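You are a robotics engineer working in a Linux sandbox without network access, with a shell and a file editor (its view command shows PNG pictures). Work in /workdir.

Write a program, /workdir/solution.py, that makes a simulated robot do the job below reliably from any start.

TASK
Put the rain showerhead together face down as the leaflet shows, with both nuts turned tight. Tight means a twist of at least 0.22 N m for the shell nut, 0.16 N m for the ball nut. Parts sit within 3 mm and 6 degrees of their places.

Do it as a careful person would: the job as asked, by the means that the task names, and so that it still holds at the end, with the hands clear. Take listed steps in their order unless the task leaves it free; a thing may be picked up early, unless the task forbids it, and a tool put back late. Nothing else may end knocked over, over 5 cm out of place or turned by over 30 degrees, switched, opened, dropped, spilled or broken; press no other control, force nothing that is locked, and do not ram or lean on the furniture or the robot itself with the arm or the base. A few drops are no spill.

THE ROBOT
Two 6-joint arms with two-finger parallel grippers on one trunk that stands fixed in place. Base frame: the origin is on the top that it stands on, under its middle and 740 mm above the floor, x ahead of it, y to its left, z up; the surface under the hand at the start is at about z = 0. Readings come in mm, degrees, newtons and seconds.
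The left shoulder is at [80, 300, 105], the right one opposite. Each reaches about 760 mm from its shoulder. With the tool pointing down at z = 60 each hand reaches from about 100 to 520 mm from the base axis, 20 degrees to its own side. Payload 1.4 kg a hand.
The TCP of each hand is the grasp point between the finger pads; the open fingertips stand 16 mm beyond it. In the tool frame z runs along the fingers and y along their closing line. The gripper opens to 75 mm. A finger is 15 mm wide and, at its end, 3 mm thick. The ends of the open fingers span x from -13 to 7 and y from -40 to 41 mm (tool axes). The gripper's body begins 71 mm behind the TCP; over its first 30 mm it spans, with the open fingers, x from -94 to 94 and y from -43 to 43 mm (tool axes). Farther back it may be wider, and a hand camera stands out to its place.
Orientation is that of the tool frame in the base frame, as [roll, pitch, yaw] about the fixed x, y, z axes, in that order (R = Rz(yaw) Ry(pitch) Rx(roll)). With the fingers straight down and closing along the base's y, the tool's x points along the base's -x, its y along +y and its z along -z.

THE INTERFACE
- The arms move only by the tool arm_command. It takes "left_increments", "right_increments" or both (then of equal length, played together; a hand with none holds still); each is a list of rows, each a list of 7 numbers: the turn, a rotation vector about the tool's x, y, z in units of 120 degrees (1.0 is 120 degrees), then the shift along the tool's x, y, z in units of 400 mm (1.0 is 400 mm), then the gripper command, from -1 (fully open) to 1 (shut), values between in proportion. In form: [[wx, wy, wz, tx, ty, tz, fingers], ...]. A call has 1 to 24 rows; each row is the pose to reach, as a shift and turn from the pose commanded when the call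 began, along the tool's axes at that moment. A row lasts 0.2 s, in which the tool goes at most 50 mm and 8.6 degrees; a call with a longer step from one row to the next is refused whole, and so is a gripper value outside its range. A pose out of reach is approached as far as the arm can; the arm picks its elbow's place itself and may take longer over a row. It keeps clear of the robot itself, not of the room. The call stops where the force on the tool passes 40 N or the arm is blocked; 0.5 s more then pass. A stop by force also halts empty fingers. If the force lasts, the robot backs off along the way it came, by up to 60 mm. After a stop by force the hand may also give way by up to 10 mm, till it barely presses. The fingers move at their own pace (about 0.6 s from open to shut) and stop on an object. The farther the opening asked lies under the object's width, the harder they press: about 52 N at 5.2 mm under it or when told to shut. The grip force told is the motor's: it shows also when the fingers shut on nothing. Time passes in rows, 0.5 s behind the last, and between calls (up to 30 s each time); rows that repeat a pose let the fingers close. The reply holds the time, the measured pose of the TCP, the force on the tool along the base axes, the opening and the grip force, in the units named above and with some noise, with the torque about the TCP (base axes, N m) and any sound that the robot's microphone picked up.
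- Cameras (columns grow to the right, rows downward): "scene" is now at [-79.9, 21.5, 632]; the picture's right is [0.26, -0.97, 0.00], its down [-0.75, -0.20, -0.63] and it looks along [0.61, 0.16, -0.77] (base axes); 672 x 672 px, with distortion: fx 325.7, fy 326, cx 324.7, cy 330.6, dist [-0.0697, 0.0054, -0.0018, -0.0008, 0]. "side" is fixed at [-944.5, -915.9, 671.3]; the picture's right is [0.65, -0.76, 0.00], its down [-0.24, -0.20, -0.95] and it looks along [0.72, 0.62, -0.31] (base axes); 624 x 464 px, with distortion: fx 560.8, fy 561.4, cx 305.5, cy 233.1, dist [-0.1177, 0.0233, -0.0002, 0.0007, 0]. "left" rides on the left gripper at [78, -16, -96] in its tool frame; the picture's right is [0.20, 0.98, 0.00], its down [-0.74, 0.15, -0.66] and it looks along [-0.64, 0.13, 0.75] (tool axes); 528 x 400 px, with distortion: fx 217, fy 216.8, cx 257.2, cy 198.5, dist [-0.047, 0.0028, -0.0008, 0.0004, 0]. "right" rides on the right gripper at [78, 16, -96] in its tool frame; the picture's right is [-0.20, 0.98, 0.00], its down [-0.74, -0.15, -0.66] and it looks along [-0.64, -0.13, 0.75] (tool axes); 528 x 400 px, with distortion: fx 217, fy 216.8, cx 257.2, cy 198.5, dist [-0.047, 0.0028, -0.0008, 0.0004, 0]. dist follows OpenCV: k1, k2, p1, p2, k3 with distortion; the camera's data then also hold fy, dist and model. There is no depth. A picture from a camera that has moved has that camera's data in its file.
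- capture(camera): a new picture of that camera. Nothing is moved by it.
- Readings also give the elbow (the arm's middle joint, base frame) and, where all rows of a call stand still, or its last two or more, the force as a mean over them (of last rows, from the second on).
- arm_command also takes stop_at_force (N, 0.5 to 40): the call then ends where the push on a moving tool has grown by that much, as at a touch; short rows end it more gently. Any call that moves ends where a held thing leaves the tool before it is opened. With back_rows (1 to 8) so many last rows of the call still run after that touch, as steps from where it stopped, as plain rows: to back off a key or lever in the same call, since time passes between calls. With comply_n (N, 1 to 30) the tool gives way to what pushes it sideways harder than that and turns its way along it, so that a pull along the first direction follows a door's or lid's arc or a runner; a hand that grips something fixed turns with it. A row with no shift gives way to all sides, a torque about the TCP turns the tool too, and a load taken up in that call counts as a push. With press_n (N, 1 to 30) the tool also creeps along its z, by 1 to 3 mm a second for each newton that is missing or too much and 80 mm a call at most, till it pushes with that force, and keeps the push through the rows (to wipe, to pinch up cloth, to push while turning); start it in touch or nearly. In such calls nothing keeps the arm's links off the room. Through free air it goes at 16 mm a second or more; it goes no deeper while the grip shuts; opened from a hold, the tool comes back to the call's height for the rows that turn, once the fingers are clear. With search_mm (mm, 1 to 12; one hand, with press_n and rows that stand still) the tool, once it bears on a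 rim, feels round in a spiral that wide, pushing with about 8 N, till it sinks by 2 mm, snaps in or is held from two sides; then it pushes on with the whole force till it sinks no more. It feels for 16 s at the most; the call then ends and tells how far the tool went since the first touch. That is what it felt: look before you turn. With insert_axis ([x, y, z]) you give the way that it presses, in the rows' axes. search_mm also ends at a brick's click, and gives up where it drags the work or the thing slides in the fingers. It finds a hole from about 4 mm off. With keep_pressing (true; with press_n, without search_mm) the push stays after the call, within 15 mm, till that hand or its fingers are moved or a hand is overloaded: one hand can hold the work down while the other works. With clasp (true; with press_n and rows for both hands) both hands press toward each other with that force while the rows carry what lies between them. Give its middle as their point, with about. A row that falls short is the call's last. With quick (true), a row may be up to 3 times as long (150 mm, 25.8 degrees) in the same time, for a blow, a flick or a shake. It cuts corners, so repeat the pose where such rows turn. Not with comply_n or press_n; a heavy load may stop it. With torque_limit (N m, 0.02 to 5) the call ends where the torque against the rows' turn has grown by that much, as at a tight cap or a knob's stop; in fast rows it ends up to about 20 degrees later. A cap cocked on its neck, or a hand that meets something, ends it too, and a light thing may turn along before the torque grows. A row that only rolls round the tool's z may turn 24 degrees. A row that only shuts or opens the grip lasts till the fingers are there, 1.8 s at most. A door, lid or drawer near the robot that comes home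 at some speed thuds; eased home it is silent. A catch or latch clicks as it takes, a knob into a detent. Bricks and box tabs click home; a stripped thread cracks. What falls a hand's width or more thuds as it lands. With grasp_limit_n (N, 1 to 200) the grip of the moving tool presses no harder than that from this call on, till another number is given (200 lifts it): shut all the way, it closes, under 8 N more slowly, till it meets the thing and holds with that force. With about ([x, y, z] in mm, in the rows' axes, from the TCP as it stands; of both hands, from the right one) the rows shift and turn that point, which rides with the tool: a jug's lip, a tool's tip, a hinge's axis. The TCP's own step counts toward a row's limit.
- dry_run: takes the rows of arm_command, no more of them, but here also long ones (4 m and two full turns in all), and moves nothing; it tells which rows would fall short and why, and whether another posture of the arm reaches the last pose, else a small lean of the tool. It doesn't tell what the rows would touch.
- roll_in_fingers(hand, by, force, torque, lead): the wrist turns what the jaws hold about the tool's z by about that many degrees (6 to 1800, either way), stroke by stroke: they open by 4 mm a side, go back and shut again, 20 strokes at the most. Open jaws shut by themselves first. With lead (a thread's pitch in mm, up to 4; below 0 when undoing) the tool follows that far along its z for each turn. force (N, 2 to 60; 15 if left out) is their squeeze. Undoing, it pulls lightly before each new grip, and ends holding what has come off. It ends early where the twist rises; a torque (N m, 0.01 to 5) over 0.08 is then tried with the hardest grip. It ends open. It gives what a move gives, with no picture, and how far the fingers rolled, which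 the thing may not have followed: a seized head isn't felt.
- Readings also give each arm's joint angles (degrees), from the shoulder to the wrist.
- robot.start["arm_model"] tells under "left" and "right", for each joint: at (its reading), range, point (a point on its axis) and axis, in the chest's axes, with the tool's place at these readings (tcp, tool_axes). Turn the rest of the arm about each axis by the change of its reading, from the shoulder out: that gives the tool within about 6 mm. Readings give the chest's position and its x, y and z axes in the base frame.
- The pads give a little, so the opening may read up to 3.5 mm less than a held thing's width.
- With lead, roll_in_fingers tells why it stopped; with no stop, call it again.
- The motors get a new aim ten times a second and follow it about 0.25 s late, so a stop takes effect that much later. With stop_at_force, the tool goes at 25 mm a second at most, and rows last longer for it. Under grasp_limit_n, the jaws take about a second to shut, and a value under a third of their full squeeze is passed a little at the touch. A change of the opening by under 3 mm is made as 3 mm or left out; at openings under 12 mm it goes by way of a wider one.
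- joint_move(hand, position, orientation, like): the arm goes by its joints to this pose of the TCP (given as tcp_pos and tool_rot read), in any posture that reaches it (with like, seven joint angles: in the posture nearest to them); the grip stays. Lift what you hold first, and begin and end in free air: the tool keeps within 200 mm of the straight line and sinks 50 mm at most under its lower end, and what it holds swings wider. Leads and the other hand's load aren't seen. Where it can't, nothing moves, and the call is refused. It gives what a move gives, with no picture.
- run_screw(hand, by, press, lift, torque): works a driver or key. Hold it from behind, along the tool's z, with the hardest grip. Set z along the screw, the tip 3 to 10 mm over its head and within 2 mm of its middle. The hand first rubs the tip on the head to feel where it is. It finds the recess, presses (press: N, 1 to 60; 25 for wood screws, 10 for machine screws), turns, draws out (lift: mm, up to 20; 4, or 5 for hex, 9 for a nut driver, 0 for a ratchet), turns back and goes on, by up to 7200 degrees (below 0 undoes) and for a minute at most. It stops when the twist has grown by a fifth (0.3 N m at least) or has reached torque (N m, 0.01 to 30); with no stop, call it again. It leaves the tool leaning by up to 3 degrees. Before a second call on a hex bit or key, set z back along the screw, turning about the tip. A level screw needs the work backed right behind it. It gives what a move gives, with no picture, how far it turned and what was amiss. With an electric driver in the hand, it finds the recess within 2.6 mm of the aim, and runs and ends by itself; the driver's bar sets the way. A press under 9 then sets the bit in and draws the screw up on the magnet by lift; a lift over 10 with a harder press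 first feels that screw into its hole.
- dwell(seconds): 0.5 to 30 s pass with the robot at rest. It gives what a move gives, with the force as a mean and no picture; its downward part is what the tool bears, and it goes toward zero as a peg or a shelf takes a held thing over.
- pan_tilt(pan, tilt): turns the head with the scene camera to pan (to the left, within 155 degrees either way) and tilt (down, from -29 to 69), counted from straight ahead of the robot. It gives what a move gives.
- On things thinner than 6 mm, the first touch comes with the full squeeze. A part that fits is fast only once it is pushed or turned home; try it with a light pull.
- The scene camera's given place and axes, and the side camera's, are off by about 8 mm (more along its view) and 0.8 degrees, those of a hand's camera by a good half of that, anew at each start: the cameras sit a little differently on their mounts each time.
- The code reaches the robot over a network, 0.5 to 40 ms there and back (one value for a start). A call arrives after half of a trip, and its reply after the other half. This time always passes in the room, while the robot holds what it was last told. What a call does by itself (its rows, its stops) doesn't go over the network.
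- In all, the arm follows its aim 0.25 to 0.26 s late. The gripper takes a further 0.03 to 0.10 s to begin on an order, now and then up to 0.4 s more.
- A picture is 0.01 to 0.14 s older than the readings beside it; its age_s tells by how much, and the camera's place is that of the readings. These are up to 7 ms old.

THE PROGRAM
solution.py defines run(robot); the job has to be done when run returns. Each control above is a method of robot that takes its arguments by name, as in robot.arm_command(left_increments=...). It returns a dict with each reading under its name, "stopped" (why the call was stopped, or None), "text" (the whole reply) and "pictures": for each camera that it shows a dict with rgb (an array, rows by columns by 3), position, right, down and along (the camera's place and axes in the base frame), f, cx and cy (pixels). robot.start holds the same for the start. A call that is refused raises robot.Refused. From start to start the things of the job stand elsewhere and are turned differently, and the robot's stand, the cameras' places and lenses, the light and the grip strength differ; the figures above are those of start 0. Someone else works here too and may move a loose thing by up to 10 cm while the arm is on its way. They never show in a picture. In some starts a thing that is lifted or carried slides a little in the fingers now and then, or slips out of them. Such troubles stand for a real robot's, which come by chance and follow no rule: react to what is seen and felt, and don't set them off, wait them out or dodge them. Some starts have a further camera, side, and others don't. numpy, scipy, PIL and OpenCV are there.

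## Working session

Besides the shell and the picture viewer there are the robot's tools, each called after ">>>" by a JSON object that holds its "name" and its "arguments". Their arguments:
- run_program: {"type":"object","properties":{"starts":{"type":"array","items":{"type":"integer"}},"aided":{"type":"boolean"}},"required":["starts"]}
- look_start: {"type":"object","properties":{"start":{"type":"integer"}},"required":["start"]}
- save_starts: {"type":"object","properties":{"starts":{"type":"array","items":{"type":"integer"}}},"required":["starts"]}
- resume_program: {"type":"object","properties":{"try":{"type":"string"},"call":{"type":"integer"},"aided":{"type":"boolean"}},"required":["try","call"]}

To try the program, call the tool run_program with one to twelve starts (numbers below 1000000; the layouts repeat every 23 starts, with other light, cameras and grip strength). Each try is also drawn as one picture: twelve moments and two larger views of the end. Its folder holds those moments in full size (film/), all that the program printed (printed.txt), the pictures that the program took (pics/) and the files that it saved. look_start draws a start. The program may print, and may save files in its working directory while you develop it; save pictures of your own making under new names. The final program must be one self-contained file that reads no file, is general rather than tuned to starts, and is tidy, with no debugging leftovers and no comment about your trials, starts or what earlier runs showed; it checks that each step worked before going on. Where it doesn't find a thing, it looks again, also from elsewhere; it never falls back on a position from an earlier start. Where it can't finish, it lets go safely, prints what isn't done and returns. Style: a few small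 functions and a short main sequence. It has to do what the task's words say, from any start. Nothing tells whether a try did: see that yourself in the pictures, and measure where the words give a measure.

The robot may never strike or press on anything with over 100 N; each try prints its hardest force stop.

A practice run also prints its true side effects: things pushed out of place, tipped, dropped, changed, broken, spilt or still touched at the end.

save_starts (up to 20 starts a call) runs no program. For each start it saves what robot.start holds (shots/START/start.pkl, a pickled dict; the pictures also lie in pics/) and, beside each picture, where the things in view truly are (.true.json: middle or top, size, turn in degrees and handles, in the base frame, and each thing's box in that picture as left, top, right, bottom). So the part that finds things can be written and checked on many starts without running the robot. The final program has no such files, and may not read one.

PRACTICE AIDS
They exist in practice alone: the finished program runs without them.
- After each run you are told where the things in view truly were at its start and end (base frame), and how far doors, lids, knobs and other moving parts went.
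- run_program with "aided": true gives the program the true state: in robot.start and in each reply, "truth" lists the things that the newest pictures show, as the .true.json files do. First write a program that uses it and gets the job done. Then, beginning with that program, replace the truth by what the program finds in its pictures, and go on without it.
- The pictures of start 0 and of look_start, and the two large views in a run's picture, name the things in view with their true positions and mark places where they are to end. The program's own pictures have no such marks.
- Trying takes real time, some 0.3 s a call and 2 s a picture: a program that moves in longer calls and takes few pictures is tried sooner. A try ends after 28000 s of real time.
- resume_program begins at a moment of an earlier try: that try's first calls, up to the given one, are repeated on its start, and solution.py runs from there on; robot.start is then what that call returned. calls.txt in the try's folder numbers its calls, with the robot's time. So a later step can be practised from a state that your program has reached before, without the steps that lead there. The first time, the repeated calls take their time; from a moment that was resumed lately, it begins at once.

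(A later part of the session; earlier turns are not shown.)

>>> {"name": "run_program", "arguments": {"starts": [141,142,143,144,145,146,147,148,149,150,151]}}

```text
start 141: the program ran to its end; ended at 1403 s after 1137 calls; force stops 0; side effects: none; picture: runs/064_start141/film.png
truly, at the start (base frame, mm): face plate middle [383.0, 180.0, 38.0], turned -92.0 degrees; nozzle pad middle [259.0, 297.0, 10.0], turned 100.0 degrees; nozzle pad middle [170.0, 25.0, 10.0], turned -38.0 degrees; nozzle pad middle [360.0, -222.0, 10.0], turned 145.0 degrees; nozzle pad middle [541.0, 176.0, 10.0], turned -175.0 degrees; nozzle pad middle [454.0, -299.0, 10.0], turned 104.0 degrees; nozzle pad middle [262.0, -225.0, 10.0], turned 87.0 degrees; jet ring middle [321.0, -64.0, 4.0], turned 130.0 degrees; spreader disc middle [369.0, 459.0, 7.0], turned -7.0 degrees; stem seal middle [151.0, -158.0, 4.0], turned 122.0 degrees; back shell middle [551.0, 643.0, 17.0], turned 61.0 degrees; flow limiter middle [536.0, -149.0, 6.0], turned 8.0 degrees; ball seat middle [235.0, -109.0, 5.0], turned -10.0 degrees; ball joint middle [611.0, 242.0, 20.0], turned -147.0 degrees; inlet strainer middle [300.0, 656.0, 8.0], turned 28.0 degrees; shell nut middle [562.0, 402.0, 5.0], turned -127.0 degrees
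truly, at the end (base frame, mm): face plate middle [231.0, 8.0, 38.0], turned 42.0 degrees; nozzle pad middle [185.0, 22.0, 13.0], turned 163.0 degrees; nozzle pad middle [195.0, -26.0, 13.0], turned -138.0 degrees; nozzle pad middle [268.0, 42.0, 13.0], turned 43.0 degrees; nozzle pad middle [279.0, -7.0, 13.0], turned -16.0 degrees; nozzle pad middle [221.0, 57.0, 13.0], turned 101.0 degrees; nozzle pad middle [243.0, -40.0, 13.0], turned -78.0 degrees; jet ring middle [231.0, 8.0, 7.0], turned -52.0 degrees; spreader disc middle [232.0, 8.0, 19.0], turned 103.0 degrees; stem seal middle [231.0, 9.0, 30.0], turned -32.0 degrees; back shell middle [231.0, 8.0, 31.0], turned 140.0 degrees; ball seat middle [232.0, 8.0, 81.0], turned -160.0 degrees; ball joint middle [232.0, 8.0, 101.0], turned 42.0 degrees; inlet strainer middle [233.0, 8.0, 121.0], turned -105.0 degrees; shell nut middle [231.0, 8.0, 54.0], turned -34.0 degrees; ball nut middle [231.0, 8.0, 83.0], turned 39.0 degrees

start 142: the program ran to its end; ended at 1559 s after 1249 calls; force stops 1, the hardest at 44 N; side effects: none; picture: runs/064_start142/film.png
truly, at the start (base frame, mm): face plate middle [378.0, 56.0, 38.0], turned -92.0 degrees; nozzle pad middle [266.0, 92.0, 10.0], turned -1.0 degrees; nozzle pad middle [372.0, -393.0, 10.0], turned -66.0 degrees; nozzle pad middle [425.0, -88.0, 10.0], turned -120.0 degrees; nozzle pad middle [179.0, -238.0, 10.0], turned -173.0 degrees; nozzle pad middle [362.0, -273.0, 10.0], turned 62.0 degrees; nozzle pad middle [480.0, -326.0, 10.0], turned -55.0 degrees; jet ring middle [535.0, -23.0, 4.0], turned -158.0 degrees; spreader disc middle [155.0, 131.0, 7.0], turned -96.0 degrees; stem seal middle [246.0, -29.0, 4.0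], turned -4.0 degrees; back shell middle [456.0, 376.0, 17.0], turned -90.0 degrees; flow limiter middle [232.0, -166.0, 6.0], turned 14.0 degrees; ball seat middle [563.0, -318.0, 5.0], turned -154.0 degrees; ball joint middle [292.0, 533.0, 20.0], turned -106.0 degrees; inlet strainer middle [344.0, 531.0, 8.0], turned 51.0 degrees; shell nut middle [510.0, 228.0, 5.0], turned -4.0 degrees
truly, at the end (base frame, mm): face plate middle [233.0, 15.0, 38.0], turned 63.0 degrees; nozzle pad middle [184.0, 12.0, 13.0], turned -177.0 degrees; nozzle pad middle [283.0, 18.0, 13.0], turned 2.0 degrees; nozzle pad middle [257.0, 59.0, 13.0], turned 62.0 degrees; nozzle pad middle [207.0, 57.0, 13.0], turned 123.0 degrees; nozzle pad middle [211.0, -30.0, 13.0], turned -118.0 degrees; nozzle pad middle [261.0, -26.0, 13.0], turned -58.0 degrees; jet ring middle [233.0, 15.0, 7.0], turned -14.0 degrees; spreader disc middle [234.0, 15.0, 19.0], turned 63.0 degrees; stem seal middle [233.0, 16.0, 30.0], turned -170.0 degrees; back shell middle [233.0, 15.0, 31.0], turned 20.0 degrees; flow limiter middle [234.0, 16.0, 74.0], turned -70.0 degrees; ball seat middle [234.0, 15.0, 81.0], turned 153.0 degrees; ball joint middle [234.0, 15.0, 101.0], turned 44.0 degrees; inlet strainer middle [234.0, 15.0, 121.0], turned -62.0 degrees; shell nut middle [233.0, 15.0, 54.0], turned 110.0 degrees
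nozzle pad: the right arm stopped: out of reach
nozzle pad: the nozzle pad is not where it was
spreader disc: the left arm stopped: stopped in row 4 (left hand): the held thing left the tool; the commanded pose is now the measured one
stem seal: the right arm stopped: stopped in row 5 (right hand): the force on the tool passed its limit at 44 N (the readings are from after the stop); the commanded pose is now the measured one
stem seal: the right arm stopped: stopped in row 4 (right hand): the held thing left the tool; the commanded pose is now the measured one
stem seal: the right arm stopped: stopped in row 4 (right hand): the held thing left the tool; the commanded pose is now the measured one
back shell: the left arm stopped: stopped in row 7 (left hand): the held thing left the tool; the commanded pose is now the measured one

start 143: the program ran to its end; ended at 1269 s after 1010 calls; force stops 1, the hardest at 40 N; side effects: none; picture: runs/064_start143/film.png
truly, at the start (base frame, mm): face plate middle [339.0, 66.0, 38.0], turned 174.0 degrees; nozzle pad middle [489.0, 117.0, 10.0], turned -169.0 degrees; nozzle pad middle [308.0, -93.0, 10.0], turned 104.0 degrees; nozzle pad middle [516.0, -262.0, 10.0], turned 154.0 degrees; nozzle pad middle [489.0, 312.0, 10.0], turned 132.0 degrees; nozzle pad middle [448.0, -151.0, 10.0], turned -139.0 degrees; nozzle pad middle [328.0, -189.0, 10.0], turned 113.0 degrees; jet ring middle [144.0, 25.0, 4.0], turned -153.0 degrees; spreader disc middle [326.0, 288.0, 7.0], turned 5.0 degrees; stem seal middle [461.0, -52.0, 4.0], turned 166.0 degrees; back shell middle [262.0, 530.0, 17.0], turned -84.0 degrees; flow limiter middle [210.0, -152.0, 6.0], turned -37.0 degrees; ball seat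 middle [117.0, -128.0, 5.0], turned -9.0 degrees; ball joint middle [454.0, 199.0, 20.0], turned 158.0 degrees; inlet strainer middle [249.0, 657.0, 8.0], turned 82.0 degrees; shell nut middle [209.0, 228.0, 5.0], turned -73.0 degrees
truly, at the end (base frame, mm): face plate middle [230.0, 11.0, 38.0], turned -33.0 degrees; nozzle pad middle [227.0, -39.0, 13.0], turned -94.0 degrees; nozzle pad middle [186.0, -11.0, 13.0], turned -153.0 degrees; nozzle pad middle [273.0, 34.0, 13.0], turned 26.0 degrees; nozzle pad middle [233.0, 61.0, 13.0], turned 87.0 degrees; nozzle pad middle [271.0, -15.0, 13.0], turned -33.0 degrees; jet ring middle [230.0, 12.0, 7.0], turned -8.0 degrees; spreader disc middle [229.0, 10.0, 19.0], turned 147.0 degrees; stem seal middle [230.0, 11.0, 30.0], turned 15.0 degrees; back shell middle [230.0, 11.0, 31.0], turned -17.0 degrees; flow limiter middle [230.0, 11.0, 74.0], turned -145.0 degrees; ball seat middle [230.0, 11.0, 81.0], turned -103.0 degrees; ball joint middle [231.0, 11.0, 101.0], turned -4.0 degrees; inlet strainer middle [231.0, 12.0, 121.0], turned -43.0 degrees; shell nut middle [230.0, 11.0, 54.0], turned 24.0 degrees; ball nut middle [230.0, 11.0, 83.0], turned -110.0 degrees
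stem seal: the right arm stopped: stopped in row 6 (right hand): the force on the tool passed its limit at 40 N (the readings are from after the stop); the commanded pose is now the measured one

start 144: the program ran to its end; ended at 1292 s after 1020 calls; force stops 0; side effects: none; picture: runs/064_start144/film.png
truly, at the start (base frame, mm): face plate middle [488.0, 188.0, 38.0], turned -99.0 degrees; nozzle pad middle [327.0, 4.0, 10.0], turned -144.0 degrees; nozzle pad middle [216.0, -334.0, 10.0], turned 85.0 degrees; nozzle pad middle [402.0, -297.0, 10.0], turned 170.0 degrees; nozzle pad middle [446.0, -128.0, 10.0], turned 64.0 degrees; nozzle pad middle [317.0, 157.0, 10.0], turned -137.0 degrees; nozzle pad middle [551.0, 44.0, 10.0], turned 4.0 degrees; jet ring middle [199.0, 54.0, 4.0], turned 114.0 degrees; spreader disc middle [304.0, 400.0, 7.0], turned 87.0 degrees; stem seal middle [228.0, -230.0, 4.0], turned -77.0 degrees; back shell middle [589.0, 484.0, 17.0], turned 158.0 degrees; flow limiter middle [287.0, -83.0, 6.0], turned -168.0 degrees; ball seat middle [275.0, -158.0, 5.0], turned -74.0 degrees; ball joint middle [323.0, 250.0, 20.0], turned -70.0 degrees; inlet strainer middle [151.0, 593.0, 8.0], turned -164.0 degrees; shell nut middle [197.0, 220.0, 5.0], turned 1.0 degrees
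truly, at the end (base frame, mm): face plate middle [233.0, 17.0, 38.0], turned 33.0 degrees; nozzle pad middle [231.0, 67.0, 13.0], turned 92.0 degrees; nozzle pad middle [276.0, -5.0, 13.0], turned -27.0 degrees; nozzle pad middle [191.0, -9.0, 13.0], turned -147.0 degrees; nozzle pad middle [275.0, 44.0, 13.0], turned 34.0 degrees; nozzle pad middle [189.0, 40.0, 13.0], turned 152.0 degrees; jet ring middle [233.0, 17.0, 7.0], turned -77.0 degrees; spreader disc middle [232.0, 17.0, 19.0], turned 153.0 degrees; stem seal middle [233.0, 18.0, 30.0], turned 172.0 degrees; back shell middle [233.0, 18.0, 31.0], turned -109.0 degrees; flow limiter middle [233.0, 17.0, 74.0], turned 102.0 degrees; ball seat middle [233.0, 17.0, 81.0], turned -144.0 degrees; ball joint middle [233.0, 17.0, 101.0], turned 138.0 degrees; inlet strainer middle [233.0, 16.0, 121.0], turned 48.0 degrees; shell nut middle [233.0, 17.0, 54.0], turned 106.0 degrees; ball nut middle [233.0, 17.0, 83.0], turned 78.0 degrees

start 145: the program ran to its end; ended at 1439 s after 1156 calls; force stops 0; side effects: none; picture: runs/064_start145/film.png
truly, at the start (base frame, mm): face plate middle [306.0, 202.0, 38.0], turned 13.0 degrees; nozzle pad middle [267.0, -21.0, 10.0], turned 60.0 degrees; nozzle pad middle [333.0, -146.0, 10.0], turned -110.0 degrees; nozzle pad middle [93.0, -87.0, 10.0], turned -161.0 degrees; nozzle pad middle [452.0, -18.0, 10.0], turned -140.0 degrees; nozzle pad middle [200.0, 39.0, 10.0], turned -39.0 degrees; nozzle pad middle [254.0, -113.0, 10.0], turned -53.0 degrees; jet ring middle [399.0, 60.0, 4.0], turned -100.0 degrees; spreader disc middle [348.0, 483.0, 7.0], turned 145.0 degrees; stem seal middle [581.0, 211.0, 4.0], turned -73.0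 degrees; back shell middle [707.0, 427.0, 17.0], turned -143.0 degrees; flow limiter middle [159.0, -49.0, 6.0], turned -67.0 degrees; ball seat middle [106.0, -199.0, 5.0], turned 144.0 degrees; ball joint middle [464.0, 188.0, 20.0], turned -51.0 degrees; inlet strainer middle [526.0, 413.0, 8.0], turned -148.0 degrees; shell nut middle [490.0, 281.0, 5.0], turned 83.0 degrees
truly, at the end (base frame, mm): face plate middle [227.0, 13.0, 38.0], turned 157.0 degrees; nozzle pad middle [232.0, -36.0, 13.0], turned -83.0 degrees; nozzle pad middle [267.0, 43.0, 13.0], turned 38.0 degrees; nozzle pad middle [273.0, -7.0, 13.0], turned -23.0 degrees; nozzle pad middle [187.0, -16.0, 13.0], turned -143.0 degrees; nozzle pad middle [182.0, 34.0, 13.0], turned 157.0 degrees; jet ring middle [227.0, 13.0, 7.0], turned 57.0 degrees; spreader disc middle [227.0, 14.0, 19.0], turned -145.0 degrees; stem seal middle [227.0, 13.0, 30.0], turned 69.0 degrees; back shell middle [227.0, 13.0, 31.0], turned 11.0 degrees; flow limiter middle [228.0, 13.0, 74.0], turned -153.0 degrees; ball seat middle [228.0, 13.0, 81.0], turned 55.0 degrees; ball joint middle [228.0, 13.0, 101.0], turned 160.0 degrees; inlet strainer middle [228.0, 12.0, 121.0], turned 154.0 degrees; shell nut middle [227.0, 13.0, 54.0], turned -153.0 degrees; ball nut middle [227.0, 13.0, 83.0], turned -51.0 degrees
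nozzle pad: the nozzle pad is not where it was

start 146: the program ran to its end; ended at 1267 s after 1010 calls; force stops 0; side effects: none; picture: runs/064_start146/film.png
truly, at the start (base frame, mm): face plate middle [370.0, 185.0, 38.0], turned -96.0 degrees; nozzle pad middle [248.0, -21.0, 10.0], turned 93.0 degrees; nozzle pad middle [241.0, 261.0, 10.0], turned -156.0 degrees; nozzle pad middle [426.0, -158.0, 10.0], turned -75.0 degrees; nozzle pad middle [155.0, 145.0, 10.0], turned 177.0 degrees; nozzle pad middle [361.0, -59.0, 10.0], turned -141.0 degrees; nozzle pad middle [360.0, 35.0, 10.0], turned 147.0 degrees; jet ring middle [502.0, 316.0, 4.0], turned 112.0 degrees; spreader disc middle [189.0, 438.0, 7.0], turned -177.0 degrees; stem seal middle [483.0, -26.0, 4.0], turned 132.0 degrees; back shell middle [420.0, 508.0, 17.0], turned -12.0 degrees; flow limiter middle [457.0, 71.0, 6.0], turned -36.0 degrees; ball seat middle [170.0, 56.0, 5.0], turned 117.0 degrees; ball joint middle [343.0, 379.0, 20.0], turned 114.0 degrees; inlet strainer middle [306.0, 340.0, 8.0], turned 82.0 degrees; shell nut middle [503.0, 167.0, 5.0], turned 110.0 degrees
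truly, at the end (base frame, mm): face plate middle [234.0, 16.0, 38.0], turned 43.0 degrees; nozzle pad middle [199.0, -18.0, 13.0], turned -138.0 degrees; nozzle pad middle [188.0, 30.0, 13.0], turned 163.0 degrees; nozzle pad middle [222.0, 64.0, 13.0], turned 104.0 degrees; nozzle pad middle [282.0, 0.0, 13.0], turned -17.0 degrees; nozzle pad middle [270.0, 50.0, 13.0], turned 44.0 degrees; nozzle pad middle [246.0, -33.0, 13.0], turned -76.0 degrees; jet ring middle [234.0, 16.0, 7.0], turned -132.0 degrees; spreader disc middle [234.0, 15.0, 19.0], turned -137.0 degrees; stem seal middle [234.0, 16.0, 30.0], turned -25.0 degrees; back shell middle [234.0, 16.0, 31.0], turned 68.0 degrees; flow limiter middle [234.0, 16.0, 74.0], turned -168.0 degrees; ball seat middle [234.0, 16.0, 81.0], turned 16.0 degrees; ball joint middle [235.0, 16.0, 101.0], turned -52.0 degrees; inlet strainer middle [235.0, 16.0, 121.0], turned 16.0 degrees; shell nut middle [234.0, 16.0, 54.0], turned -117.0 degrees

start 147: the program ran to its end; ended at 1407 s after 1146 calls; force stops 0; side effects: none; picture: runs/064_start147/film.png
truly, at the start (base frame, mm): face plate middle [316.0, 131.0, 38.0], turned 82.0 degrees; nozzle pad middle [520.0, -157.0, 10.0], turned -108.0 degrees; nozzle pad middle [289.0, 315.0, 10.0], turned 136.0 degrees; nozzle pad middle [331.0, -51.0, 10.0], turned -105.0 degrees; nozzle pad middle [489.0, 78.0, 10.0], turned 94.0 degrees; nozzle pad middle [340.0, -165.0, 10.0], turned -17.0 degrees; nozzle pad middle [359.0, -262.0, 10.0], turned 93.0 degrees; jet ring middle [112.0, -66.0, 4.0], turned -8.0 degrees; spreader disc middle [325.0, 480.0, 7.0], turned 21.0 degrees; stem seal middle [212.0, -20.0, 4.0], turned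 73.0 degrees; back shell middle [594.0, 569.0, 17.0], turned 177.0 degrees; flow limiter middle [212.0, -226.0, 6.0], turned 104.0 degrees; ball seat middle [389.0, 9.0, 5.0], turned 137.0 degrees; ball joint middle [539.0, 143.0, 20.0], turned 138.0 degrees; inlet strainer middle [432.0, 140.0, 8.0], turned 37.0 degrees; shell nut middle [447.0, 243.0, 5.0], turned -87.0 degrees
truly, at the end (base frame, mm): face plate middle [226.0, 14.0, 38.0], turned -122.0 degrees; nozzle pad middle [252.0, 57.0, 13.0], turned 59.0 degrees; nozzle pad middle [177.0, 16.0, 13.0], turned 178.0 degrees; nozzle pad middle [199.0, -28.0, 13.0], turned -121.0 degrees; nozzle pad middle [203.0, 59.0, 13.0], turned 118.0 degrees; nozzle pad middle [249.0, -28.0, 13.0], turned -62.0 degrees; jet ring middle [226.0, 14.0, 7.0], turned 170.0 degrees; spreader disc middle [226.0, 14.0, 19.0], turned 118.0 degrees; stem seal middle [226.0, 15.0, 30.0], turned -57.0 degrees; back shell middle [226.0, 14.0, 31.0], turned -88.0 degrees; flow limiter middle [227.0, 14.0, 74.0], turned 60.0 degrees; ball joint middle [227.0, 15.0, 101.0], turned 2.0 degrees; inlet strainer middle [227.0, 15.0, 121.0], turned -7.0 degrees; shell nut middle [226.0, 14.0, 54.0], turned 44.0 degrees; ball nut middle [226.0, 14.0, 83.0], turned 129.0 degrees
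jet ring: the nozzle pad is not where it was
nozzle pad: the nozzle pad sits too high in the fingers

start 148: the program ran to its end; ended at 1322 s after 1056 calls; force stops 0; side effects: none; picture: runs/064_start148/film.png
truly, at the start (base frame, mm): face plate middle [270.0, 83.0, 38.0], turned -101.0 degrees; nozzle pad middle [469.0, -135.0, 10.0], turned -162.0 degrees; nozzle pad middle [210.0, -76.0, 10.0], turned -56.0 degrees; nozzle pad middle [376.0, -112.0, 10.0], turned 17.0 degrees; nozzle pad middle [441.0, -311.0, 10.0], turned 65.0 degrees; nozzle pad middle [585.0, -163.0, 10.0], turned -4.0 degrees; nozzle pad middle [491.0, -227.0, 10.0], turned 80.0 degrees; jet ring middle [275.0, -257.0, 4.0], turned 105.0 degrees; spreader disc middle [228.0, 372.0, 7.0], turned 129.0 degrees; stem seal middle [559.0, 181.0, 4.0], turned 60.0 degrees; back shell middle [640.0, 456.0, 17.0], turned 91.0 degrees; flow limiter middle [576.0, -306.0, 6.0], turned -93.0 degrees; ball seat middle [567.0, 59.0, 5.0], turned -47.0 degrees; ball joint middle [464.0, 18.0, 20.0], turned 110.0 degrees; inlet strainer middle [391.0, 97.0, 8.0], turned 125.0 degrees; shell nut middle [473.0, 158.0, 5.0], turned 24.0 degrees
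truly, at the end (base frame, mm): face plate middle [224.0, 10.0, 38.0], turned 52.0 degrees; nozzle pad middle [256.0, 49.0, 13.0], turned 52.0 degrees; nozzle pad middle [176.0, 18.0, 13.0], turned 172.0 degrees; nozzle pad middle [193.0, -28.0, 13.0], turned -128.0 degrees; nozzle pad middle [241.0, -35.0, 13.0], turned -68.0 degrees; nozzle pad middle [206.0, 57.0, 13.0], turned 112.0 degrees; nozzle pad middle [273.0, 2.0, 13.0], turned -8.0 degrees; jet ring middle [223.0, 11.0, 7.0], turned -25.0 degrees; spreader disc middle [224.0, 10.0, 19.0], turned 170.0 degrees; stem seal middle [224.0, 10.0, 30.0], turned 178.0 degrees; back shell middle [224.0, 10.0, 31.0], turned -174.0 degrees; flow limiter middle [224.0, 10.0, 74.0], turned -145.0 degrees; ball joint middle [224.0, 10.0, 101.0], turned -45.0 degrees; inlet strainer middle [224.0, 11.0, 121.0], turned 110.0 degrees; shell nut middle [224.0, 10.0, 54.0], turned 148.0 degrees; ball nut middle [224.0, 10.0, 83.0], turned -80.0 degrees

start 149: the program ran to its end; ended at 1360 s after 1104 calls; force stops 0; side effects: none; picture: runs/064_start149/film.png
truly, at the start (base frame, mm): face plate middle [327.0, -167.0, 38.0], turned 9.0 degrees; nozzle pad middle [516.0, -254.0, 10.0], turned -161.0 degrees; nozzle pad middle [226.0, -382.0, 10.0], turned -5.0 degrees; nozzle pad middle [538.0, -583.0, 10.0], turned -90.0 degrees; nozzle pad middle [459.0, -387.0, 10.0], turned -168.0 degrees; nozzle pad middle [379.0, -310.0, 10.0], turned 89.0 degrees; nozzle pad middle [302.0, -578.0, 10.0], turned -83.0 degrees; jet ring middle [322.0, -476.0, 4.0], turned 6.0 degrees; spreader disc middle [140.0, -115.0, 7.0], turned -87.0 degrees; stem seal middle [437.0, -504.0, 4.0], turned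 -3.0 degrees; back shell middle [472.0, 200.0, 17.0], turned -68.0 degrees; flow limiter middle [544.0, -165.0, 6.0], turned -157.0 degrees; ball seat middle [529.0, -333.0, 5.0], turned -50.0 degrees; ball joint middle [463.0, -87.0, 20.0], turned 4.0 degrees; inlet strainer middle [191.0, 296.0, 8.0], turned 55.0 degrees; shell nut middle [361.0, 21.0, 5.0], turned 168.0 degrees
truly, at the end (base frame, mm): face plate middle [224.0, 10.0, 38.0], turned -144.0 degrees; nozzle pad middle [265.0, 40.0, 13.0], turned 37.0 degrees; nozzle pad middle [184.0, -18.0, 13.0], turned -144.0 degrees; nozzle pad middle [269.0, -10.0, 13.0], turned -25.0 degrees; nozzle pad middle [220.0, 60.0, 13.0], turned 95.0 degrees; nozzle pad middle [229.0, -39.0, 13.0], turned -85.0 degrees; nozzle pad middle [180.0, 31.0, 13.0], turned 155.0 degrees; jet ring middle [224.0, 11.0, 7.0], turned -83.0 degrees; spreader disc middle [225.0, 10.0, 19.0], turned 96.0 degrees; stem seal middle [225.0, 11.0, 30.0], turned -100.0 degrees; back shell middle [224.0, 9.0, 31.0], turned 36.0 degrees; flow limiter middle [224.0, 10.0, 74.0], turned 130.0 degrees; ball seat middle [224.0, 10.0, 81.0], turned -99.0 degrees; ball joint middle [224.0, 10.0, 101.0], turned -85.0 degrees; inlet strainer middle [224.0, 10.0, 121.0], turned 29.0 degrees; shell nut middle [224.0, 10.0, 54.0], turned -51.0 degrees
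jet ring: the right arm stopped: out of reach

start 150: the program ran to its end; ended at 1234 s after 973 calls; force stops 0; side effects: none; picture: runs/064_start150/film.png
truly, at the start (base frame, mm): face plate middle [191.0, 31.0, 38.0], turned 91.0 degrees; nozzle pad middle [259.0, -164.0, 10.0], turned -128.0 degrees; nozzle pad middle [432.0, -319.0, 10.0], turned 112.0 degrees; nozzle pad middle [410.0, 121.0, 10.0], turned 48.0 degrees; nozzle pad middle [264.0, 221.0, 10.0], turned -16.0 degrees; nozzle pad middle [483.0, -136.0, 10.0], turned 69.0 degrees; nozzle pad middle [449.0, -12.0, 10.0], turned 151.0 degrees; jet ring middle [501.0, 297.0, 4.0], turned -59.0 degrees; spreader disc middle [344.0, 409.0, 7.0], turned 101.0 degrees; stem seal middle [520.0, 60.0, 4.0], turned -93.0 degrees; back shell middle [549.0, 572.0, 17.0], turned 1.0 degrees; flow limiter middle [521.0, -30.0, 6.0], turned 154.0 degrees; ball seat middle [124.0, -195.0, 5.0], turned 72.0 degrees; ball joint middle [512.0, 184.0, 20.0], turned 57.0 degrees; inlet strainer middle [398.0, 665.0, 8.0], turned 43.0 degrees; shell nut middle [479.0, 406.0, 5.0], turned 109.0 degrees
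truly, at the end (base frame, mm): face plate middle [233.0, 10.0, 38.0], turned -76.0 degrees; nozzle pad middle [221.0, 59.0, 13.0], turned 103.0 degrees; nozzle pad middle [245.0, -38.0, 13.0], turned -76.0 degrees; nozzle pad middle [269.0, 44.0, 13.0], turned 45.0 degrees; nozzle pad middle [197.0, -24.0, 13.0], turned -137.0 degrees; nozzle pad middle [281.0, -4.0, 13.0], turned -17.0 degrees; jet ring middle [233.0, 11.0, 7.0], turned 66.0 degrees; spreader disc middle [234.0, 11.0, 19.0], turned -136.0 degrees; stem seal middle [234.0, 10.0, 30.0], turned 58.0 degrees; back shell middle [233.0, 10.0, 31.0], turned 105.0 degrees; flow limiter middle [234.0, 10.0, 74.0], turned 78.0 degrees; ball seat middle [234.0, 11.0, 81.0], turned 15.0 degrees; ball joint middle [234.0, 11.0, 101.0], turned -107.0 degrees; inlet strainer middle [235.0, 11.0, 121.0], turned -75.0 degrees; shell nut middle [233.0, 10.0, 54.0], turned -151.0 degrees; ball nut middle [233.0, 10.0, 83.0], turned -52.0 degrees

start 151: the program ran to its end; ended at 1381 s after 1097 calls; force stops 0; side effects: none; picture: runs/064_start151/film.png
truly, at the start (base frame, mm): face plate middle [418.0, 245.0, 38.0], turned -14.0 degrees; nozzle pad middle [269.0, 127.0, 10.0], turned 145.0 degrees; nozzle pad middle [332.0, -129.0, 10.0], turned 88.0 degrees; nozzle pad middle [211.0, -151.0, 10.0], turned -127.0 degrees; nozzle pad middle [562.0, 162.0, 10.0], turned 153.0 degrees; nozzle pad middle [393.0, -59.0, 10.0], turned -95.0 degrees; nozzle pad middle [522.0, -162.0, 10.0], turned 8.0 degrees; jet ring middle [492.0, -71.0, 4.0], turned 59.0 degrees; spreader disc middle [204.0, 500.0, 7.0], turned 125.0 degrees; stem seal middle [201.0, 232.0, 4.0], turned 120.0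 degrees; back shell middle [553.0, 727.0, 17.0], turned 141.0 degrees; flow limiter middle [373.0, -234.0, 6.0], turned -136.0 degrees; ball seat middle [120.0, 149.0, 5.0], turned -25.0 degrees; ball joint middle [408.0, 361.0, 20.0], turned 119.0 degrees; inlet strainer middle [548.0, 304.0, 8.0], turned -42.0 degrees; shell nut middle [227.0, 347.0, 5.0], turned 40.0 degrees
truly, at the end (base frame, mm): face plate middle [223.0, 9.0, 38.0], turned 115.0 degrees; nozzle pad middle [195.0, -32.0, 13.0], turned -124.0 degrees; nozzle pad middle [244.0, -35.0, 13.0], turned -66.0 degrees; nozzle pad middle [273.0, 4.0, 13.0], turned -5.0 degrees; nozzle pad middle [203.0, 55.0, 13.0], turned 114.0 degrees; nozzle pad middle [175.0, 14.0, 13.0], turned 176.0 degrees; jet ring middle [223.0, 9.0, 7.0], turned -86.0 degrees; spreader disc middle [224.0, 9.0, 19.0], turned 175.0 degrees; stem seal middle [224.0, 9.0, 30.0], turned -125.0 degrees; back shell middle [223.0, 10.0, 31.0], turned -145.0 degrees; ball joint middle [224.0, 10.0, 101.0], turned -75.0 degrees; inlet strainer middle [224.0, 10.0, 121.0], turned -103.0 degrees; shell nut middle [223.0, 9.0, 54.0], turned 106.0 degrees; ball nut middle [223.0, 9.0, 83.0], turned 136.0 degrees
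nozzle pad: the nozzle pad is not where it was
ball nut: the ball nut is not where it was
```

```bash
cd /workdir; wc -l solution.py; ls runs | tail -12; cmp solution.py runs/064_start141/solution.py 2>&1 | head -2; ls runs/064_start142; for s in 142 143; do echo == $s; cat runs/064_start$s/printed.txt | head -40; grep -n -i "force" runs/064_start$s/calls.txt | head -10 | cut -c1-220; done
```

```text
2160 solution.py
063_start140
064_start141
064_start142
064_start143
064_start144
064_start145
064_start146
064_start147
064_start148
064_start149
064_start150
064_start151
calls.txt
film
film.png
pics
printed.txt
solution.py
== 142
nozzle pad: the right arm stopped: out of reach
nozzle pad: the nozzle pad is not where it was
spreader disc: the left arm stopped: stopped in row 4 (left hand): the held thing left the tool; the commanded pose is now the measured one
stem seal: the right arm stopped: stopped in row 5 (right hand): the force on the tool passed its limit at 44 N (the readings are from after the stop); the commanded pose is now the measured one
stem seal: the right arm stopped: stopped in row 4 (right hand): the held thing left the tool; the commanded pose is now the measured one
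stem seal: the right arm stopped: stopped in row 4 (right hand): the held thing left the tool; the commanded pose is now the measured one
back shell: the left arm stopped: stopped in row 7 (left hand): the held thing left the tool; the commanded pose is now the measured one
== 143
stem seal: the right arm stopped: stopped in row 6 (right hand): the force on the tool passed its limit at 40 N (the readings are from after the stop); the commanded pose is now the measured one
```

```bash
cd /workdir; grep -n "def " src/h_assembly.py | head -60; sed -n '/^def push_seal/,/^def /p' src/h_assembly.py
```

```text
24:def place_at(world, step, turned, height):
33:def free_turns(world, step):
40:def placing_cost(arm, part, held, step, turned):
55:def best_turn(arm, part, held, step):
60:def fetch(part, step):
71:def watch(helper, height):
77:    def view(distance, direction):
88:def look_at_work(arm, distance=0.3):
110:def realign(world):
116:def insert(arm, step, turned):
144:def slide_home(arm, step, turned):
146:    def at(height):
161:def nearest_place(step, T, height):
167:def misfit(part, step):
174:def has_entered(part, step):
180:def is_home(part, step):
185:def is_stuck(part, step):
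192:def resting_places(world, step):
203:def foot_shows(arm):
210:def find_in_place(part, step):
214:    def fits(T):
219:    def merit(T):
237:def inspect(arm, part, step):
244:def put_on(part, step):
259:def ease_home(part, step):
272:def over_stem(arm, twist, height):
278:def come_over_stem(world, gap, twist, height):
288:def push_seal(seal, step):
305:def turning(arm, twist, height):
312:def wring(arm, twist, height, force):
319:def screw(nut, step):
344:def next_part(world, step):
349:def fit(part, step):
370:def set_up(world):
383:def empty_hand(arm, step):
398:def empty_hands(world, step):
409:def recover(world, step):
430:def carry_out(world, step):
445:def run(robot):
def push_seal(seal, step):
    """Pushes the tight seal down the stem with a fingertip on either side."""
    arm = come_over_stem(seal.world, 29, 0, 95)
    watch(other_arm(arm), step.mouth)
    for force in (22, 30):
        look_at_work(arm, 1)
        arm.poise(over_stem(arm, 0, seal.T[2, 3] + 8), TIP, 5, 0.5)
        T = over_stem(arm, 0, step.seat + 8)
        arm.straight(T, 5, free=False)
        left = arm.press(T, TIP, force)
        seal.reset(pose(UP * (step.seat + max(left, 0))), [0.3, 0.3, 2, 3, 3, 0], seal.parent)
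        if left < 1:
            break
    arm.open(50)
    inspect(arm, seal, step)


def turning(arm, twist, height):
```

```bash
cd /workdir; head -5 runs/064_start143/calls.txt | cut -c1-250; wc -l runs/064_start143/calls.txt; grep -n -i "stop" runs/064_start143/calls.txt | head -20 | cut -c1-250; ls runs/064_start143/pics | wc -l; sed -n 1,260p src/h_assembly.py
```

```text
1 0.8 s joint_move
2 3.5 s arm_command
3 3.6 s capture
4 3.7 s capture
5 3.7 s dry_run
1010 runs/064_start143/calls.txt
484
from g_handling import *

# ---------------------------------------------------------------- assembly

# The height of a part's underside where it meets its place, where it is let go and where it is home,
# the part that it is centred on there, how far from the axis that is, a nut's torque,
# and how much higher the part may be let go: fingertips that meet a rim leave it to sink the last bit.
Step = namedtuple("Step", "name mouth release seat host beside torque short", defaults=("face plate", 0, 0, 1.5))
STEPS = [
    Step("jet ring", 76, 8, 3, short=4.5),
    *[Step("nozzle pad", 9, 3, 3, beside=48)] * 6,
    Step("spreader disc", 75, 11.5, 11.5),
    Step("stem seal", 76, 74, 26),
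    Step("back shell", 55.5, 13.5, 13.5),
    Step("shell nut", 76, 54.5, 48.5, torque=0.22),
    Step("flow limiter", 76, 68, 68, short=4),
    Step("ball seat", 80, 76, 76, "flow limiter"),
    Step("ball joint", 86, 82, 82, "ball seat"),
    Step("ball nut", 121, 72, 67, "ball joint", torque=0.16),
    Step("inlet strainer", 121, 113, 113, "ball joint"),
]


def place_at(world, step, turned, height):
    """The pose of a step's part with its underside at that height."""
    T = world.plate.pose() @ upright(UP * height, turned) @ pose([step.beside, 0, 0])
    host = next(part for part in world.parts if part.name == step.host)
    if host is not world.plate and height > step.mouth - 30:
        T[:2, 3] = apply(host.pose(), UP * host.shape.height)[:2]
    return T


def free_turns(world, step):
    if step.beside:
        taken = [bearing(part.T[:3, 3]) for part in world.done if part.name == step.name]
        return [turned for turned in range(0, 360, 60) if all(abs(wrap(turned - other)) > 30 for other in taken)]
    return range(0, 360, SHAPES[step.name].period or 20)


def placing_cost(arm, part, held, step, turned):
    """How awkward it is to bring a part, held like this, to its place. Beside the stem, hand and view must clear it."""
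    world, costs = arm.world, []
    view = [(30, 6 * arm.inward, -20, 14), (50, 10 * arm.inward, -50, 10)]
    balls = np.vstack([gripper_balls(12, arm.inward), gripper_balls(26, arm.inward), view])
    for height in (step.mouth + 15, step.seat):
        T = place_at(world, step, turned, height) @ inverse(held)
        centres = apply(inverse(world.plate.pose()) @ T, balls[:, :3])
        from_stem = np.maximum(norm(centres[:, :2]) - 13, centres[:, 2] - 76) if step.beside else ANY
        overlap = np.maximum(balls[:, 3] + 5 - from_stem, 0)
        cost = awkwardness(arm, T, 30, [part, *world.assembly()])
        costs.append(cost + 15 * overlap[:-2].max() + 2 * overlap[-2:].max())
    return max(costs)


def best_turn(arm, part, held, step):
    """The cost and the turn on the plate at which a part, held like this, is best brought to its place."""
    return min((placing_cost(arm, part, held, step, turned), turned) for turned in free_turns(arm.world, step))


def fetch(part, step):
    """Takes the part in a grasp that suits its place, by way of a handier spot if need be; gives the arm."""
    leans = [GRIPS[part.name].lean + more for more in (0, 10, -15, 20, -25)]
    for limit in (75, 100, 130):
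        grasp = choose_grasp(part, leans, lambda arm, held: best_turn(arm, part, held, step)[0])
        if grasp.cost < limit:
            return pick(part, grasp)
        put_aside(part)
    raise Trouble(f"there is no way to hold the {part.name}")


def watch(helper, height):
    """Points the idle hand's camera, past its open fingers, at the work and at what the other hand holds to it."""
    world, held = helper.world, other_arm(helper).load
    centre = world.plate.position() * [1, 1, 0]
    points = apply(held.pose(), held.shape.points) if held else circle(22, height)[:, :3] + centre

    def view(distance, direction):
        eye = centre - heading(direction * helper.inward) * distance + UP * (128 + 0.4 * height)
        T = pointing(eye, (direction - 36) * helper.inward, 38) @ pose(-helper.camera.T[:3, 3])
        cramped = 10 * max(25 - helper.room(helper.joints_to(T), 75), 0) + awkwardness(helper, T, 75)
        return distance + cramped - 200 * world.in_sight(points, eye).mean(), T

    helper.fingers = -1.0
    views = [view(distance, direction) for distance in range(220, 381, 20) for direction in (70, 85, 100, 115)]
    helper.travel(min(views, key=lambda each: each[0])[1])


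def look_at_work(arm, distance=0.3):
    """Looks with both hands at the work, which may have shifted about that far, and at what is held to it."""
    world, helper = arm.world, other_arm(arm)
    main, *details = world.work()
    for slack in (distance, 8):
        jostled(world, slack)
        arm.look()
        helper.look()
        eyes = sorted(world.arms, key=lambda eye: -plainness(world.match(eye.picture, eye.camera, main)))
        seeing = [eye for eye in eyes if world.observe(eye.picture, eye.camera, [main])]
        if seeing:
            break
    else:
        jostled(world, 35)
        raise Trouble("the work is not where it was")
    for eye in seeing:
        world.observe(eye.picture, eye.camera, details)
    if arm.load:
        check_load(arm)
        world.observe(helper.picture, helper.camera, [arm.load] * (helper in seeing))


def realign(world):
    """After a setback: sees whether an arm is out whose newest picture misses the work."""
    for arm in world.arms:
        arm.regain_bearings([part for part in world.work()[:1] if is_absent(arm, part)], 0.5)


def insert(arm, step, turned):
    """Brings the held part to the mouth of its place and a little way in."""
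    world, part = arm.world, arm.load
    depth, hover = min(step.mouth - step.release, 7), 6 if step.beside else 4
    enough = max(0.4 * depth, 1.15)
    for attempt in range(7):
        if attempt and arm.gap < 20 and overhang(arm) < enough:
            raise Trouble(f"the {part.name} sits too high in the fingers")
        if placing_cost(arm, part, part.T, step, turned) > 140:
            raise Trouble(f"the {part.name} has turned in the fingers")
        arm.poise(*holding(arm, place_at(world, step, turned, step.mouth)), hover, 3)
        look_at_work(arm)
        aside = pose(heading(144 * attempt) * 0.8 * (attempt > 1))
        T, point = holding(arm, aside @ place_at(world, step, turned, step.mouth))
        arm.poise(T, point, hover, 0.25)
        felt = -arm.dip(T, point, beyond=depth + 2)
        if felt < 0.6 * depth:
            felt = -arm.press(T, point, 6)
        part.loosen([0.3, 0.3, 0.5, 1.5, 1.5, 1])
        look_at_work(arm, 0.7)
        T = part.seen_from(world.plate)[0]
        if felt > enough and step.mouth - T[2, 3] > 0.6 * depth - 1.2 and tilt(T) < 8 and not part.misses:
            return
        if attempt:
            realign(world)
    raise Trouble(f"the {part.name} would not go in")


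def slide_home(arm, step, turned):
    """Takes the held part down to where it is let go."""
    def at(height):
        return holding(arm, place_at(arm.world, step, turned, height))

    if arm.height_over(*at(step.release)) > 18:
        arm.straight(at(step.release + 11)[0], 8, free=False)
        look_at_work(arm, 1.5)
    for force in (7, 11, 15):
        if arm.height_over(*at(step.release)) > 1:
            arm.straight(at(step.release)[0], 5, free=False)
        if arm.press(*at(step.release), force) < step.short:
            return
        arm.load.loosen([0.3, 0.3, 0.5, 1, 1, 1])
        look_at_work(arm, 1.5)


def nearest_place(step, T, height):
    """Counted from the plate: the step's place that is nearest to T, at that height."""
    turned = bearing(T[:3, 0])
    return upright(UP * height, turned - wrap(turned, 60)) @ pose([step.beside, 0, 0])


def misfit(part, step):
    """How far the part is beside its place, how far over its seat and how far askew."""
    T = part.seen_from(part.world.plate)[0]
    place = nearest_place(step, T, step.seat)
    return norm((T - place)[:2, 3]), (T - place)[2, 3], norm(difference(place, T)[3:]) if part.shape.period else tilt(T)


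def has_entered(part, step):
    beside, above, _ = misfit(part, step)
    under_mouth = above < step.mouth - step.seat - (step.name != "stem seal")
    return part.known and beside < 3.5 and tilt(part.pose()) < 15 and under_mouth


def is_home(part, step):
    beside, above, askew = misfit(part, step)
    return part.known and beside < 3 and abs(above) < 2.2 and askew < 5.5


def is_stuck(part, step):
    """Whether a part has stopped short of its seat, or of the height from which it is pushed or screwed there."""
    if step.torque or step.name == "stem seal":
        return misfit(part, step)[1] > step.release - step.seat + 2.2
    return not is_home(part, step)


def resting_places(world, step):
    """Counted from the plate: where a step's part may be, at home or stuck on its way, level or cocked."""
    shape, turns = SHAPES[step.name], free_turns(world, step) if step.beside else [0]
    for height, turned in product(np.arange(step.seat, step.mouth + 2, 3), turns):
        level = nearest_place(step, upright(0, turned), height)
        yield level
        for angle, count, lowest in ((9, 4, step.seat + 5), (24, 8, max(step.mouth - 9, step.seat + 5))):
            for k in range(count if height > lowest and not shape.period else 0):
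                yield level @ pose(shape.middle, turn(heading(360 * k / count) * angle)) @ pose(-shape.middle)


def foot_shows(arm):
    """From 0 to 1: how well the hand's newest picture shows the brass foot of the stem."""
    T = arm.world.plate.seen_from(arm.camera)[0]
    foot = apply(T @ upright(0, bearing(inverse(T)[:3, 3])), circle(13, 6.5, span=90)[:, :3])
    return arm.picture.likeness("brass", arm.picture.project(foot)[None]).mean()


def find_in_place(part, step):
    """Looks in the hands' newest pictures for the part: where it was let go, at its place and on the way there."""
    world = part.world

    def fits(T):
        sigmas = np.array([0.6, 0.6, 0.8, 1.5, 1.5, 16 if part.shape.period == 60 else 1.5])
        part.reset(T, sigmas * (1 + tilt(T) / 12), world.plate)
        return [(arm, found) for arm in world.arms for found in [world.match(arm.picture, arm.camera, part)] if found]

    def merit(T):
        finds = [found for _, found in fits(T)]
        agreeing = sum(found.good * (found.agreement - found.surprise / 150) * len(found.marks) for found in finds)
        return agreeing / (10 + sum(len(found.marks) for found in finds)) - tilt(T) / 250

    places = [*resting_places(world, step), *[part.T] * (part.known and part.parent is world.plate)]
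    if part.name == "jet ring" and sum(map(foot_shows, world.arms)) > 0.8:    # its empty recess looks much like it
        places = [T for T in places if T[2, 3] > step.seat + 10]
    part.known = True
    best = max(places, key=merit)
    if merit(best) < 0.43:
        part.forget()
        raise Trouble(f"the {part.name} is not at its place")
    for arm, found in fits(best):
        if found.good:
            world.learn(part, arm.camera, found.T, found.information, found.tug)


def inspect(arm, part, step):
    """Backs off from a part on the plate and sees where it has come to rest."""
    arm.rise(part.position()[2] + part.shape.height + 35)
    look_at_work(arm, 1.5)
    find_in_place(part, step)


def put_on(part, step):
    world = part.world
    arm = fetch(part, step)
    turned = best_turn(arm, part, part.T, step)[1]
    arm.travel(holding(arm, place_at(world, step, turned, max(step.mouth + 15, 30 if step.beside else 90)))[0])
    watch(other_arm(arm), step.mouth)
    world.plate.loosen([0, 0, 0, 0, 0, 12 * (len(world.done) < 2)])
    look_at_work(arm, 1)
    insert(arm, step, turned)
    if step.mouth - step.release > 2:
        slide_home(arm, step, turned)
    let_go(arm, world.plate)
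    inspect(arm, part, step)


def ease_home(part, step):
    """Takes hold again of a part that has stuck on its way, and brings it down."""
```

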